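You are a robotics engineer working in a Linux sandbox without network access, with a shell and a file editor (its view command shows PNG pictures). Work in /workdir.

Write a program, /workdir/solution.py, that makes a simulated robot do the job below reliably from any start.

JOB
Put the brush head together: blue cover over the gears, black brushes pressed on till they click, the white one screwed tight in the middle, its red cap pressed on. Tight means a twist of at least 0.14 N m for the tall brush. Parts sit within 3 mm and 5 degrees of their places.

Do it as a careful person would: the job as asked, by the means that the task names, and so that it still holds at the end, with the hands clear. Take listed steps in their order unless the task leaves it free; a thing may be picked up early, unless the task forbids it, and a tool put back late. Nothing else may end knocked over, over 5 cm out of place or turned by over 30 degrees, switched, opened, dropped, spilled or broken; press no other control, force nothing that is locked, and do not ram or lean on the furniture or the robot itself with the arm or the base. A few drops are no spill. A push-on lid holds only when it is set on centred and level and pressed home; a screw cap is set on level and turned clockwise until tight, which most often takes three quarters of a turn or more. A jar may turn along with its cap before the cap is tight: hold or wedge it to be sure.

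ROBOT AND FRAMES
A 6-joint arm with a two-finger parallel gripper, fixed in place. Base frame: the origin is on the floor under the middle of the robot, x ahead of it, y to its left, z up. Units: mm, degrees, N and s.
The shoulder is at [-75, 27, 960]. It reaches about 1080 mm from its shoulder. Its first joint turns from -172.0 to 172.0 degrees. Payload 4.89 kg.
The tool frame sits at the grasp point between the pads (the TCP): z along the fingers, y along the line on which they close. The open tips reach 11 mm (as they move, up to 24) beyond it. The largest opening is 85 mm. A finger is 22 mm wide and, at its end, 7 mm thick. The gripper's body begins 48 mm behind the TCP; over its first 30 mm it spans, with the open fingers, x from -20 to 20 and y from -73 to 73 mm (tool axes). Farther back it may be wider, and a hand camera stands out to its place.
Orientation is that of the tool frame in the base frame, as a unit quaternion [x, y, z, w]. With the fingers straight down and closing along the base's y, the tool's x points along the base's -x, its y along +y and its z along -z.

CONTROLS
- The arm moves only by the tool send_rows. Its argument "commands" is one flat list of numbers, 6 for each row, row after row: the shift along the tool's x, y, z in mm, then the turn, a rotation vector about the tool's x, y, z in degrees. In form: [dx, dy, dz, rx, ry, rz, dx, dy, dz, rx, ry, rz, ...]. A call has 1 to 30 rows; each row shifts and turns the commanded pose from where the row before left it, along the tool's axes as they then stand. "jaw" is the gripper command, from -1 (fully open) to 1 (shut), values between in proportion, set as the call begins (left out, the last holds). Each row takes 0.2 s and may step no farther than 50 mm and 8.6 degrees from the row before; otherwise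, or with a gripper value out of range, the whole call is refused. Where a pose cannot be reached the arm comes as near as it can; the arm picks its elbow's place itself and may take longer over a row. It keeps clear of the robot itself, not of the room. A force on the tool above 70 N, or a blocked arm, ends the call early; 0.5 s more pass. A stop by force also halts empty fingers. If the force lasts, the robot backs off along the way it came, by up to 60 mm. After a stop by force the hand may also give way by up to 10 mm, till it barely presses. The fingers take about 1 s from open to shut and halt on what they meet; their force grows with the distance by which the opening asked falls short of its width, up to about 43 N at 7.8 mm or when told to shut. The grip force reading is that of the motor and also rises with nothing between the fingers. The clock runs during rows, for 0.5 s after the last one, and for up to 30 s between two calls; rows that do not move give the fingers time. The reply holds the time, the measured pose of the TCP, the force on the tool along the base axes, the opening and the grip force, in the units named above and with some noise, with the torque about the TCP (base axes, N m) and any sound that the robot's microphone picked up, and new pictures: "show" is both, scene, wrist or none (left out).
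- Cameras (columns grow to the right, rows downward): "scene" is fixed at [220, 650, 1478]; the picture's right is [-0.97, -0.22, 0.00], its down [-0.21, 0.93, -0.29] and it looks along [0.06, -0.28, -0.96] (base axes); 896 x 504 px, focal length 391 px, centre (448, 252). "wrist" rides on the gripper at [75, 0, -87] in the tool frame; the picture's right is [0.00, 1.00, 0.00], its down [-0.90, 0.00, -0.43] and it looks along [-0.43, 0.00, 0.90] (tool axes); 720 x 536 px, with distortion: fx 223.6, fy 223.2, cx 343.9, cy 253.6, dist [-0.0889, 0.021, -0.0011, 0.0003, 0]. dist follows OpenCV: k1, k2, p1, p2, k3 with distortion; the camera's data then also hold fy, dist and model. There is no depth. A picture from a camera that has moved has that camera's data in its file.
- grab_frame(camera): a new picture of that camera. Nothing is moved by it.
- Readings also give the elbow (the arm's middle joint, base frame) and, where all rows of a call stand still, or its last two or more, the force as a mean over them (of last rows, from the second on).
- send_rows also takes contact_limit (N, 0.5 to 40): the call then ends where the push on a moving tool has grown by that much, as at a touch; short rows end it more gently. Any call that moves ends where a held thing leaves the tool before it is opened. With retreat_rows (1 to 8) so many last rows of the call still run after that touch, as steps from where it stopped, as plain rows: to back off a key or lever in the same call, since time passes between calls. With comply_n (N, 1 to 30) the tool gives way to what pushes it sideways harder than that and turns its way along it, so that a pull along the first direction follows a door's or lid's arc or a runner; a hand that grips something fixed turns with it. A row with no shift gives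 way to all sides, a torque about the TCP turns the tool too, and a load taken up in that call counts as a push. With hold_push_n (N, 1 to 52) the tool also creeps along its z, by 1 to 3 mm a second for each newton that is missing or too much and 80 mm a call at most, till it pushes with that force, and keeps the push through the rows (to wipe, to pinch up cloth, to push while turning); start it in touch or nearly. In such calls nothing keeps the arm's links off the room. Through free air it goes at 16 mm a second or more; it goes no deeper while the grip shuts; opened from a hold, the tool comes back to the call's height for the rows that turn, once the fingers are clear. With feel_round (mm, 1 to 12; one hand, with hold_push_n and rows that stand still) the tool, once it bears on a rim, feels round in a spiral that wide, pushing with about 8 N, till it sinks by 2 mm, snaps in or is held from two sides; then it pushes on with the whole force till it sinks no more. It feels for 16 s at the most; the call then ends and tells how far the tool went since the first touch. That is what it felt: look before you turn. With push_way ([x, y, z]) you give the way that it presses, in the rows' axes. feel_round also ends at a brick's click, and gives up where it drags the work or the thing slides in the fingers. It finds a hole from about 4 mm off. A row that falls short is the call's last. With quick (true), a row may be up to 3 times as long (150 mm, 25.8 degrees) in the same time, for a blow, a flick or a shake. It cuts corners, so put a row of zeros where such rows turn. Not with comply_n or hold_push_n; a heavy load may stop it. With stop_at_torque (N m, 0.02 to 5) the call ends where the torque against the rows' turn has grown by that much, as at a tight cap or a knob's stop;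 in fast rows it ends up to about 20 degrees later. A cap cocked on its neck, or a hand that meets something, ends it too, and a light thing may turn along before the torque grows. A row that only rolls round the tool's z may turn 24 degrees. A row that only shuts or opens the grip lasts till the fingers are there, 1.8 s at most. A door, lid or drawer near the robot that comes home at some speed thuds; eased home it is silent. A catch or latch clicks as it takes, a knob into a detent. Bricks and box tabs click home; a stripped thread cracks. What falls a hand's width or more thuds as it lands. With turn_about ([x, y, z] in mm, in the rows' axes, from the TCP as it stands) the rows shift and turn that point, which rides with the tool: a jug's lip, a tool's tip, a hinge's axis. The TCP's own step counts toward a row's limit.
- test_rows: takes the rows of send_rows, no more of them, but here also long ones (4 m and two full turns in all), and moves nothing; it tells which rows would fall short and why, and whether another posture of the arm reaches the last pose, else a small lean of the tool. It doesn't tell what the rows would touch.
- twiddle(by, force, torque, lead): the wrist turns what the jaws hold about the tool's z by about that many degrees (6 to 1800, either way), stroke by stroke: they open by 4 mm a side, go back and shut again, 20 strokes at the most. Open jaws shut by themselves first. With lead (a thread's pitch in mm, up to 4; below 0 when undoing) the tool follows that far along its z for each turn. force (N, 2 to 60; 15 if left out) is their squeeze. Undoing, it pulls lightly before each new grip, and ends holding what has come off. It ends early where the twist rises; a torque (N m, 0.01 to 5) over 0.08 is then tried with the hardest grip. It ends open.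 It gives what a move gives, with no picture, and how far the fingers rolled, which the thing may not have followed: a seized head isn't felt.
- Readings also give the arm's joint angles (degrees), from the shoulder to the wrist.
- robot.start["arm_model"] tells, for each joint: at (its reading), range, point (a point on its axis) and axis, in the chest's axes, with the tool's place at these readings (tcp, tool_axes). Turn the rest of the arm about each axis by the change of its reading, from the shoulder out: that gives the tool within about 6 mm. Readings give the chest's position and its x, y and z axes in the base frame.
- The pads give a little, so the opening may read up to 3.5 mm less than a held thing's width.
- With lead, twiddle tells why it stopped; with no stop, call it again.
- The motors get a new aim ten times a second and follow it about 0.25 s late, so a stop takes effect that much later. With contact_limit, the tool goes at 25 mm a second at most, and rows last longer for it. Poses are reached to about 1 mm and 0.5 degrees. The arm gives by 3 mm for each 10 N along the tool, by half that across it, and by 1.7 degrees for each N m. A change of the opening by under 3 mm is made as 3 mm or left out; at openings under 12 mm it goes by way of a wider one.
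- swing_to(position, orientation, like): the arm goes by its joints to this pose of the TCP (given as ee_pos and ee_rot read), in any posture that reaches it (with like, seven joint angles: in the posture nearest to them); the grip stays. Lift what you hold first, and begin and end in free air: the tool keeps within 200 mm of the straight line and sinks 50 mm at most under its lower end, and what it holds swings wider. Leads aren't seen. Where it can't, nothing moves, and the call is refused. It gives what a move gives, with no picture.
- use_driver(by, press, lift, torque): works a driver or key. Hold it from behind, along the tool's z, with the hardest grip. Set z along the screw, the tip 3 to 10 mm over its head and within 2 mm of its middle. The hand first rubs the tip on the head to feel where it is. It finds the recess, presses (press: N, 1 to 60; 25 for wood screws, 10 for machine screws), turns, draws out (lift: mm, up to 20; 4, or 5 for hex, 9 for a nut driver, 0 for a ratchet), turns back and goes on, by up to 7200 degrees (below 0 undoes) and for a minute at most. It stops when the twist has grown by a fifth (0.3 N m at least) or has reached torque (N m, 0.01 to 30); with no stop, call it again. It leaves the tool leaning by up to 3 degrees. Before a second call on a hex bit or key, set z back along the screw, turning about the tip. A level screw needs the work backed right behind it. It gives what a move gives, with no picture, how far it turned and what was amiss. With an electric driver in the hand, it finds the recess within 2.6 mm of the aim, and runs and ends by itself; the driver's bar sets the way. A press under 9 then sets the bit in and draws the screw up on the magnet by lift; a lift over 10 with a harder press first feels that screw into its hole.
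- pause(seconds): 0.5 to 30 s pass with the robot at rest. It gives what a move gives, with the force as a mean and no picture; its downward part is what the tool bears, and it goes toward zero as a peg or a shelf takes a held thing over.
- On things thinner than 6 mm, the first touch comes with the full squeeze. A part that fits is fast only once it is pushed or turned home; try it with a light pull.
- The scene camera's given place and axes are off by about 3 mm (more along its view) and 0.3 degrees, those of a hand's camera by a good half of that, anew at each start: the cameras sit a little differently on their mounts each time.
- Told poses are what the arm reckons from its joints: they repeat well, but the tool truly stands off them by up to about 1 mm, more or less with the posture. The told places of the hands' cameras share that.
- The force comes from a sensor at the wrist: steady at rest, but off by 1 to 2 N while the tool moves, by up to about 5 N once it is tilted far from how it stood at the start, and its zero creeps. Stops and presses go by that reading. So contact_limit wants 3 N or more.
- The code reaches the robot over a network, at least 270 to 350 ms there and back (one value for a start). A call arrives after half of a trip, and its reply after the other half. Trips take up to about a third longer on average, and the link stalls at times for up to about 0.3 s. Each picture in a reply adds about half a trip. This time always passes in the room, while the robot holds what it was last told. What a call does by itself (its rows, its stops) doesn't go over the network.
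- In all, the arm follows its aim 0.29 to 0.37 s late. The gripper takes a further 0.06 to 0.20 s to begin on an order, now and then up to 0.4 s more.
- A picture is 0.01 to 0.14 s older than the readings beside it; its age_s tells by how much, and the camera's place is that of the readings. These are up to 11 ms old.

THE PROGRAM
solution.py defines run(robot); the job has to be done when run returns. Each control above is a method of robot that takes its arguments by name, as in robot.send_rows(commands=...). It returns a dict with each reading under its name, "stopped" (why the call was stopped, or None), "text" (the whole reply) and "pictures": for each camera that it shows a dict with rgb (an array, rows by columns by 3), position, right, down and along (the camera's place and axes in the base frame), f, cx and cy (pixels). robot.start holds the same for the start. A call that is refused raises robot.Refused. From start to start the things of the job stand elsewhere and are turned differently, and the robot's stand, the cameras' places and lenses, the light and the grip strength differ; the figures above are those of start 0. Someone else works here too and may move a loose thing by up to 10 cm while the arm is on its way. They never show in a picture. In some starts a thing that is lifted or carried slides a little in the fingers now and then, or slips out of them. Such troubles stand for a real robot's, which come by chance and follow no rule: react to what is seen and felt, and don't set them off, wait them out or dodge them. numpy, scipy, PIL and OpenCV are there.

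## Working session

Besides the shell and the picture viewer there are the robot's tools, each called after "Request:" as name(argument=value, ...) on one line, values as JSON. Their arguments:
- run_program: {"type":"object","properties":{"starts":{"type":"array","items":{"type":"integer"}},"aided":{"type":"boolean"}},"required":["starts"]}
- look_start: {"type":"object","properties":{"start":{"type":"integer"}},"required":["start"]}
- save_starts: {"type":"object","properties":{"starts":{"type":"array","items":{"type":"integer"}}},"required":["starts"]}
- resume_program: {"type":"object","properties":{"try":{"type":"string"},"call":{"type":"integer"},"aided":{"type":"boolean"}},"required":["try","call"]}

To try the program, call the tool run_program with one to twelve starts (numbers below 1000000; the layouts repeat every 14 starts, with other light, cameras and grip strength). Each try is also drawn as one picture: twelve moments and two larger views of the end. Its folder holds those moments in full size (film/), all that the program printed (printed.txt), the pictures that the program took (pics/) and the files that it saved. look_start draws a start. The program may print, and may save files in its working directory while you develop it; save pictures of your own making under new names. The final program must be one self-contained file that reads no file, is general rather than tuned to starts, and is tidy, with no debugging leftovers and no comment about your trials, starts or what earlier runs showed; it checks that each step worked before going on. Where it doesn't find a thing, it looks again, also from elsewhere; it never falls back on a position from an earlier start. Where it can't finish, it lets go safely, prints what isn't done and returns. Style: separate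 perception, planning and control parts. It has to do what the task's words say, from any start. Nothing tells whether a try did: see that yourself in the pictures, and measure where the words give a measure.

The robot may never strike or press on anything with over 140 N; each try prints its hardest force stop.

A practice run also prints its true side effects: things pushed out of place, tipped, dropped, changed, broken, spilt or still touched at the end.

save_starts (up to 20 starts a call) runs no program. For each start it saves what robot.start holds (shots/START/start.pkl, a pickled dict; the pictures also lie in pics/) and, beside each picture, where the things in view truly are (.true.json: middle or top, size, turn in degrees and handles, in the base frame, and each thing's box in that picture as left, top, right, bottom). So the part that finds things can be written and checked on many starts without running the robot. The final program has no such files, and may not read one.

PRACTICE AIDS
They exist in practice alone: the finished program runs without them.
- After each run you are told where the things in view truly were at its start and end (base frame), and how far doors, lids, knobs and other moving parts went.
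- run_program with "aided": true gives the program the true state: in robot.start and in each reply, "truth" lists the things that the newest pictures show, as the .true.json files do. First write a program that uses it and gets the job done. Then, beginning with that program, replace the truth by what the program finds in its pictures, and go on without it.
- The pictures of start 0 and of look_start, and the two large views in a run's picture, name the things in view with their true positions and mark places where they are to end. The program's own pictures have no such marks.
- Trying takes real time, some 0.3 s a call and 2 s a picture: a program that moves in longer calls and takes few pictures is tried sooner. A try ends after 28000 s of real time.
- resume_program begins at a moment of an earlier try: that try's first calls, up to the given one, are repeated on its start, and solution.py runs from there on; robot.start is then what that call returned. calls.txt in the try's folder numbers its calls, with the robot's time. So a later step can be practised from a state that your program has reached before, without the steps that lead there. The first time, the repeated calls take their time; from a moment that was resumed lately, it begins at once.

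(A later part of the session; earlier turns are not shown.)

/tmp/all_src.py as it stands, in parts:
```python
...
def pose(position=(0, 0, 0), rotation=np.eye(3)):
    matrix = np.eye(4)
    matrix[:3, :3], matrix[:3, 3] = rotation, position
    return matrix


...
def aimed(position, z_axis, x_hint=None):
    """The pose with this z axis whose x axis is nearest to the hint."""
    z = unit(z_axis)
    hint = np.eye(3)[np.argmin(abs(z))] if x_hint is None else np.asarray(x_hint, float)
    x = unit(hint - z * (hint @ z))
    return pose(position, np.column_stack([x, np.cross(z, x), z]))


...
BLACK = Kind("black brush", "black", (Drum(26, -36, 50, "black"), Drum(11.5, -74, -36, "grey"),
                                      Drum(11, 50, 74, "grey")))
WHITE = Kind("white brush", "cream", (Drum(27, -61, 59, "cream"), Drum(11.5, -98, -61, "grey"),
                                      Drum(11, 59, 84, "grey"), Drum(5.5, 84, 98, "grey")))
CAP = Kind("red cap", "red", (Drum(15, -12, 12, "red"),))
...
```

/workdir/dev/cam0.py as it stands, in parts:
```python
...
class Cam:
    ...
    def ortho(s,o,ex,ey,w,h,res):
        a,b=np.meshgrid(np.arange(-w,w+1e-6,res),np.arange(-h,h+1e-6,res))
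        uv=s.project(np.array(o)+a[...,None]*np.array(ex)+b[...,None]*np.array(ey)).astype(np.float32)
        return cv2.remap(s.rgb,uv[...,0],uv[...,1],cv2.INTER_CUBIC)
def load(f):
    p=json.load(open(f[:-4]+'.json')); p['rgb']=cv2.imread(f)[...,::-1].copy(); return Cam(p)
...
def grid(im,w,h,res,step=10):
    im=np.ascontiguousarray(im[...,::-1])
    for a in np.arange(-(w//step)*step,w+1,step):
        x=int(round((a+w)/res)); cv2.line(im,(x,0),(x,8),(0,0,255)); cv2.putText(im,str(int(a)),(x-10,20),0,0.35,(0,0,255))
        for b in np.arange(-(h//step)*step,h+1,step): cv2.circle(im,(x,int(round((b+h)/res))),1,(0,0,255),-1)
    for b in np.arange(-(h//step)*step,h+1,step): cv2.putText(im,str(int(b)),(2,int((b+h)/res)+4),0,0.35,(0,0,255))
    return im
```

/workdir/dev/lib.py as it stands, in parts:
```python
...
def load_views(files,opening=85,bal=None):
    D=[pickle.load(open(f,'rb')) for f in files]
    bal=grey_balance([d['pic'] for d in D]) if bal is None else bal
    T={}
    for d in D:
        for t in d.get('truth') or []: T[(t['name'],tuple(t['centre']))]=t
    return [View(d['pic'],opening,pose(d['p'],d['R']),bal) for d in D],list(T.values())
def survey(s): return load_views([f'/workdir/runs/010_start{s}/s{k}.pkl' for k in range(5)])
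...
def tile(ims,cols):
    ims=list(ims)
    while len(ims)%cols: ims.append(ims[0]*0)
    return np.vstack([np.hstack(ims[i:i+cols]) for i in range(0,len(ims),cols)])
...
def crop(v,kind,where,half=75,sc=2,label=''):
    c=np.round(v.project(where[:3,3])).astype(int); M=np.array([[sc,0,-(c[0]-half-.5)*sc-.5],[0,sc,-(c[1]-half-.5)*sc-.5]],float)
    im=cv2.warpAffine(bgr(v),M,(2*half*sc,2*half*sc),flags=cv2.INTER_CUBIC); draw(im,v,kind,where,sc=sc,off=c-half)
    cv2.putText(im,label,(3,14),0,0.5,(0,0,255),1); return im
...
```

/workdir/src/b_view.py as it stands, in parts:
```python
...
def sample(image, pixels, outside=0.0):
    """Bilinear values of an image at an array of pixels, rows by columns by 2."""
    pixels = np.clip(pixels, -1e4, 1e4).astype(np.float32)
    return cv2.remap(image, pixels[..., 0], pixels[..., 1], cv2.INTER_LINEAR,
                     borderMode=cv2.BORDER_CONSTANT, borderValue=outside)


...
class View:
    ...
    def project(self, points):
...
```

```bash
cd /workdir; cat > dev/t1.py <<'E'
exec(open('dev/lib.py').read())
ims=[]
for s,k,c,u in [(4,BLACK,(772,259,776),(0,1,0)),(3,BLACK,(501,316,832),Z),(4,BLACK,(537,341,832),Z),(6,WHITE,(477,453,856),Z),(10,CAP,(488,238,762),Z),(11,CAP,(463,373,762),Z)]:
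    V,T=survey(s); w=aimed(c,u)
    vs=sorted(V,key=lambda v:np.linalg.norm((v.project(w[:3,3])-[344,135])*[.4,1]))[:3]
    ims+=[crop(v,k,w,*((75,2) if k is not CAP else (25,6)),label=str(s)) for v in vs]
cv2.imwrite('pics/a.png',tile(ims,6))
E
python dev/t1.py
```

```text
(no output)
```

View /workdir/pics/a.png

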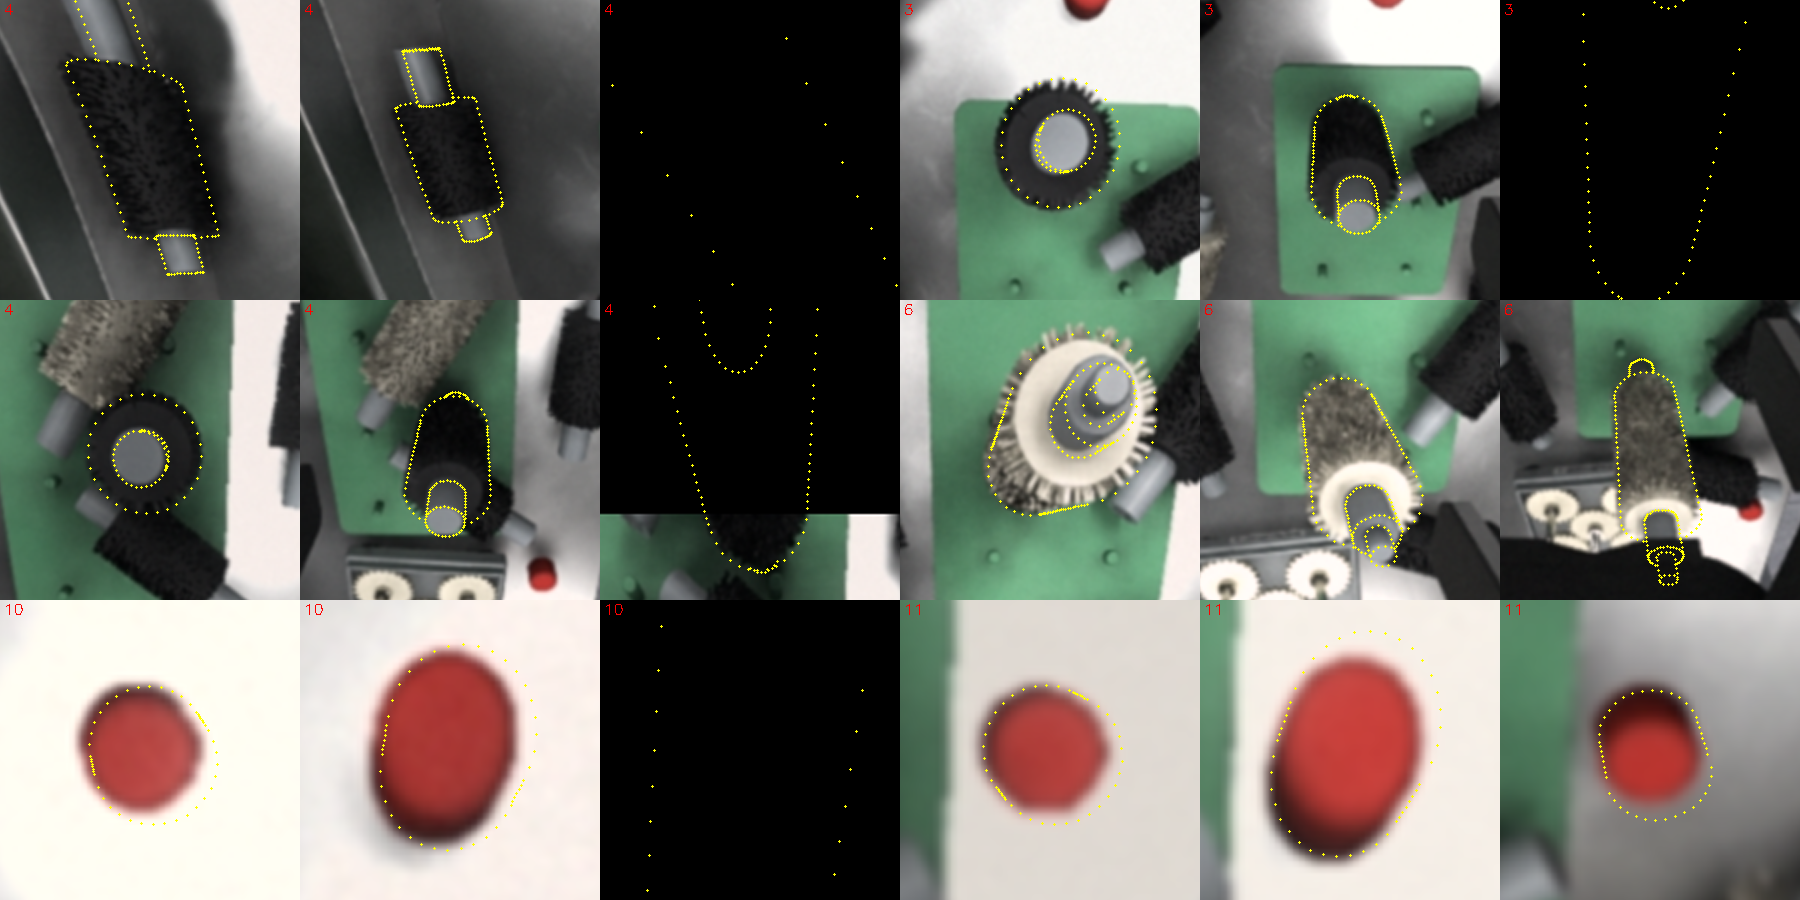

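```bash
cd /workdir; cat > dev/t1.py <<'E'
exec(open('dev/lib.py').read())
ims=[]
for f in ['runs/004_start1/cap.pkl','runs/005_start1/b1.pkl','runs/006_start1/t1.pkl','runs/005_start1/b0.pkl']:
    V,T=load_views([f]); ims.append(crop(V[0],CAP,pose((609,303,770)),45,4))
for k in (1,2,3,4):
    d=pickle.load(open(f'runs/007_start1/k{k}.pkl','rb')); ims.append(cv2.resize(np.ascontiguousarray(d['pic']['rgb'][190:370,254:434,::-1]),(360,360),interpolation=cv2.INTER_CUBIC))
cv2.imwrite('pics/a.png',tile(ims,4))
ims=[]
for s in (0,4,8,9,13):
    V,T=survey(s)
    P=np.stack(np.meshgrid(np.arange(200,900,2.),np.arange(-100,1300,2.),[750]),-1)[:,:,0]
    acc=0;n=0
    for v in V:
        px=v.project(P); w=sample(v.clear,px)[...,None]; acc=acc+sample(v.rgb,px)*w; n=n+w
    ims.append(np.clip(acc/np.maximum(n,1e-3),0,255).astype(np.uint8)[::-1,:,::-1])
cv2.imwrite('pics/b.png',tile(ims,5))
E
python dev/t1.py
```

```text
(no output)
```

View /workdir/pics/a.png

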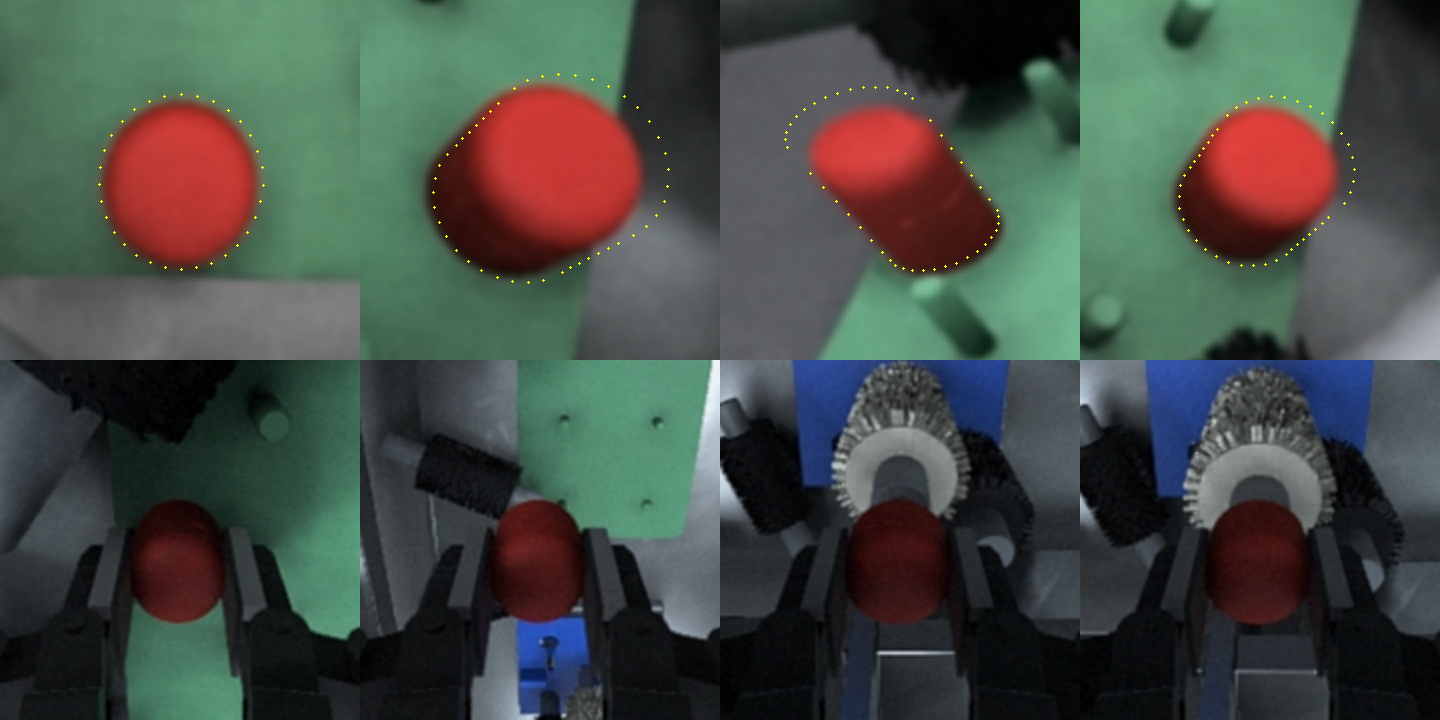

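View /workdir/pics/b.png

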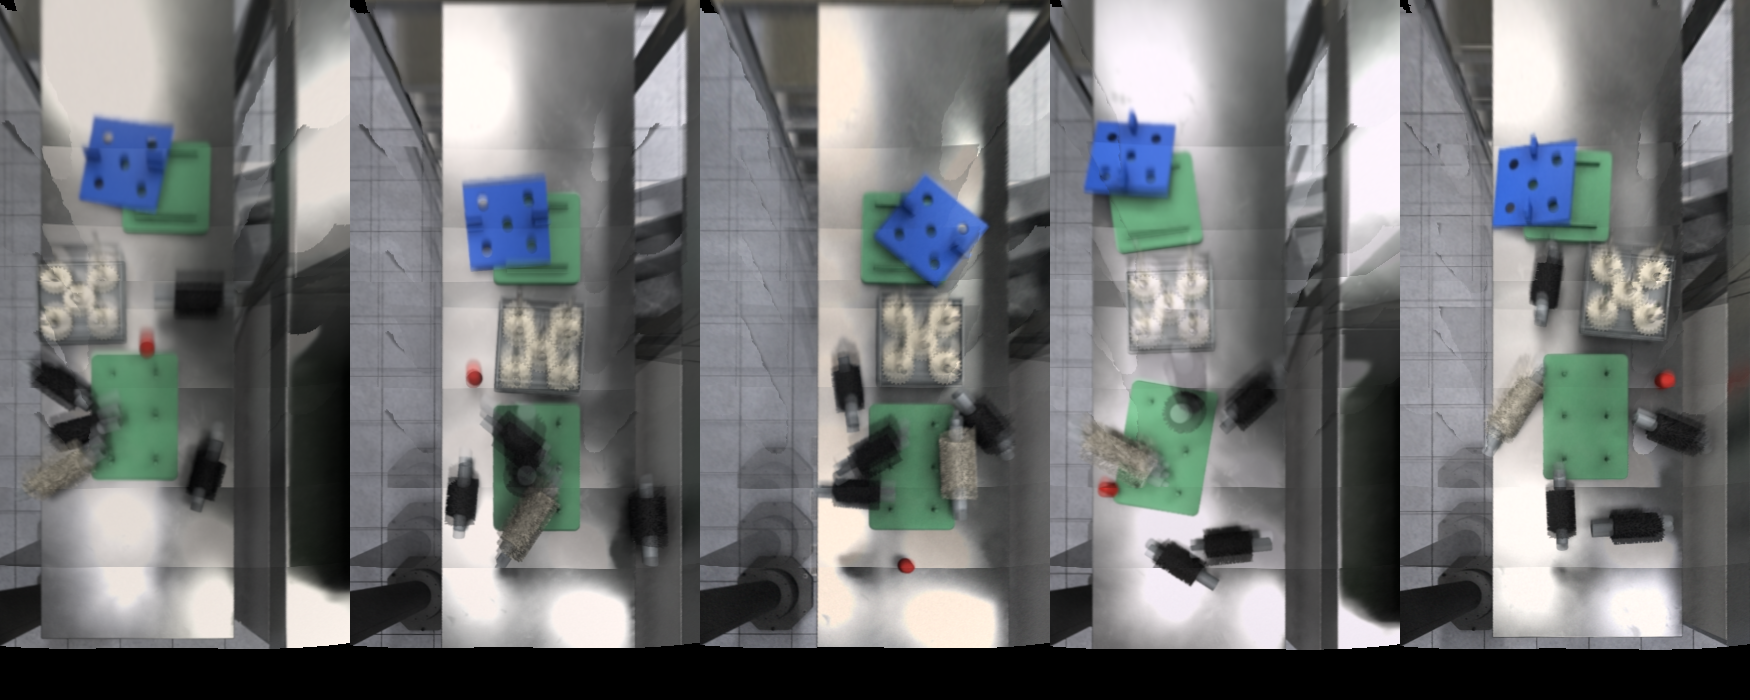

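```bash
cd /workdir; python - <<'E'
import cv2,numpy as np
a=[cv2.imread(f'shots/{s}/pics/000_scene.png') for s in (3,1,9,11)]
cv2.imwrite('pics/a.png',np.vstack([np.hstack(a[:2]),np.hstack(a[2:])]))
E
```

```text
(no output)
```

View /workdir/pics/a.png

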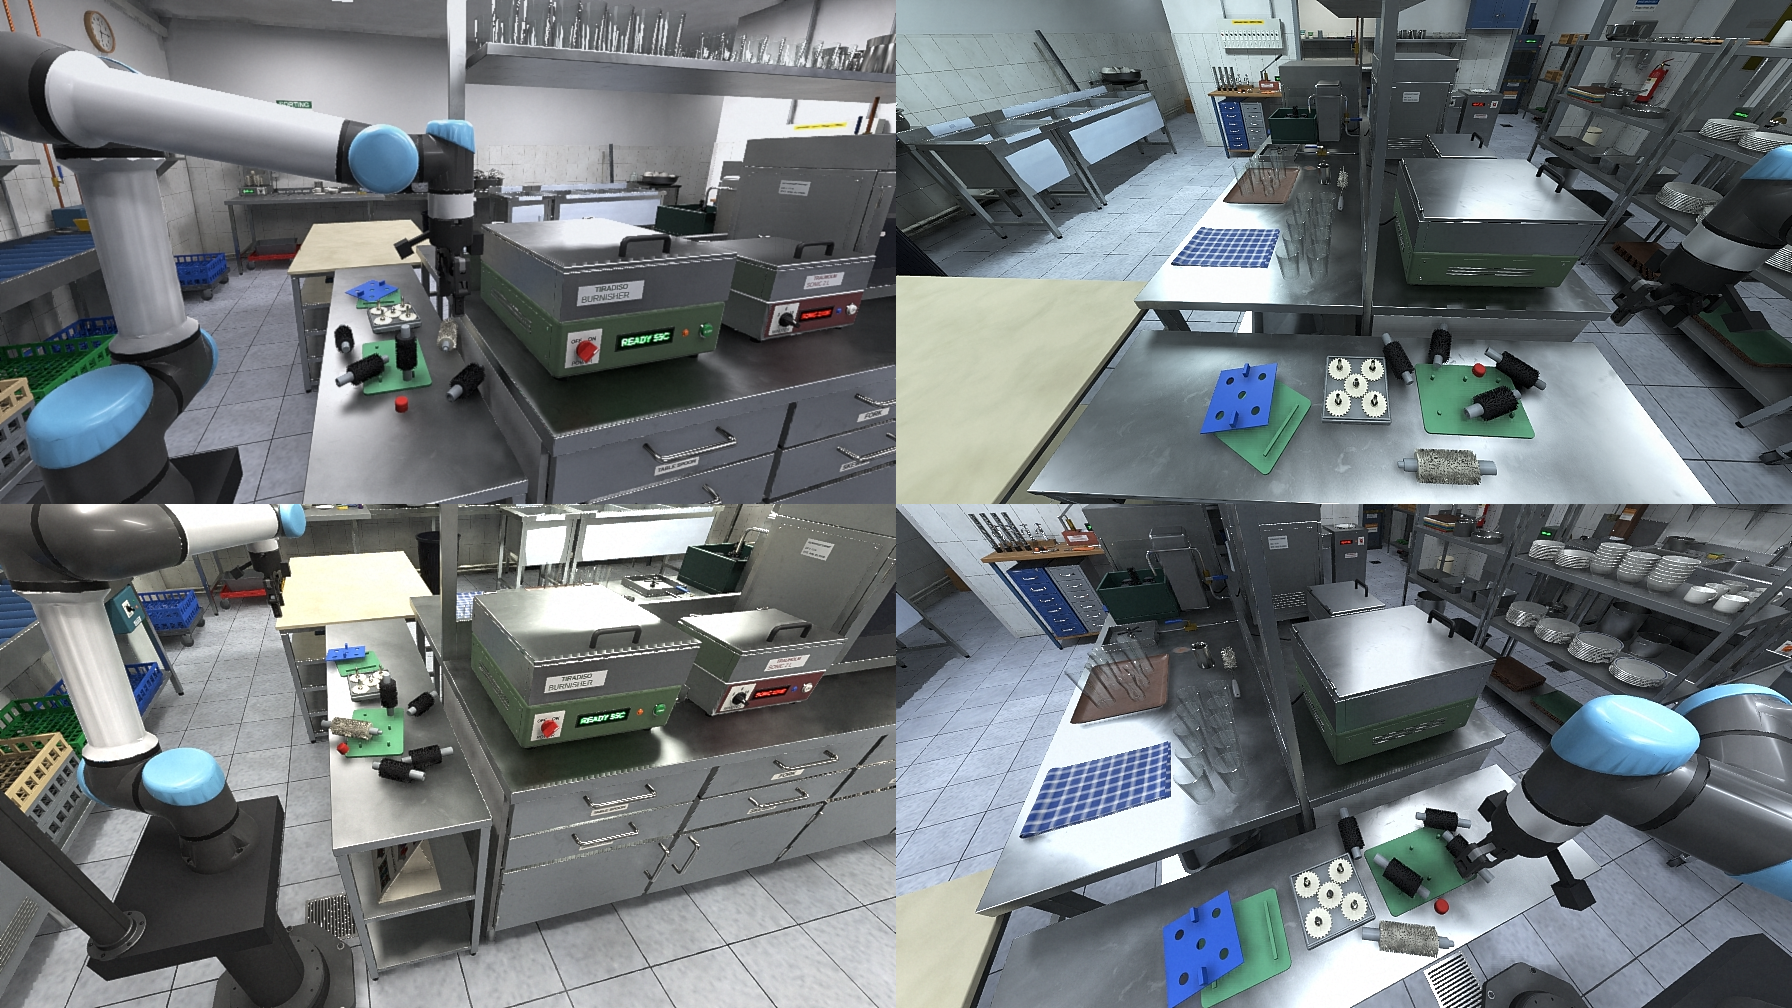

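```bash
cd /workdir; cat > dev/t1.py <<'E'
import sys; sys.path.insert(0,'dev')
from cam0 import *
ims=[]
for s in (1,11):
    c=load(f'shots/{s}/pics/000_scene.png')
    for z in (750,860):
        im=c.ortho((750,400,z),(0,-1,0),(-1,0,0),600,200,0.7); 
        ims.append(grid(im,600,200,0.7,50))
cv2.imwrite('pics/a.png',np.vstack([ims[0][100:],ims[1][:400],ims[2][100:],ims[3][:400]]))
E
python dev/t1.py
```

```text
(no output)
```

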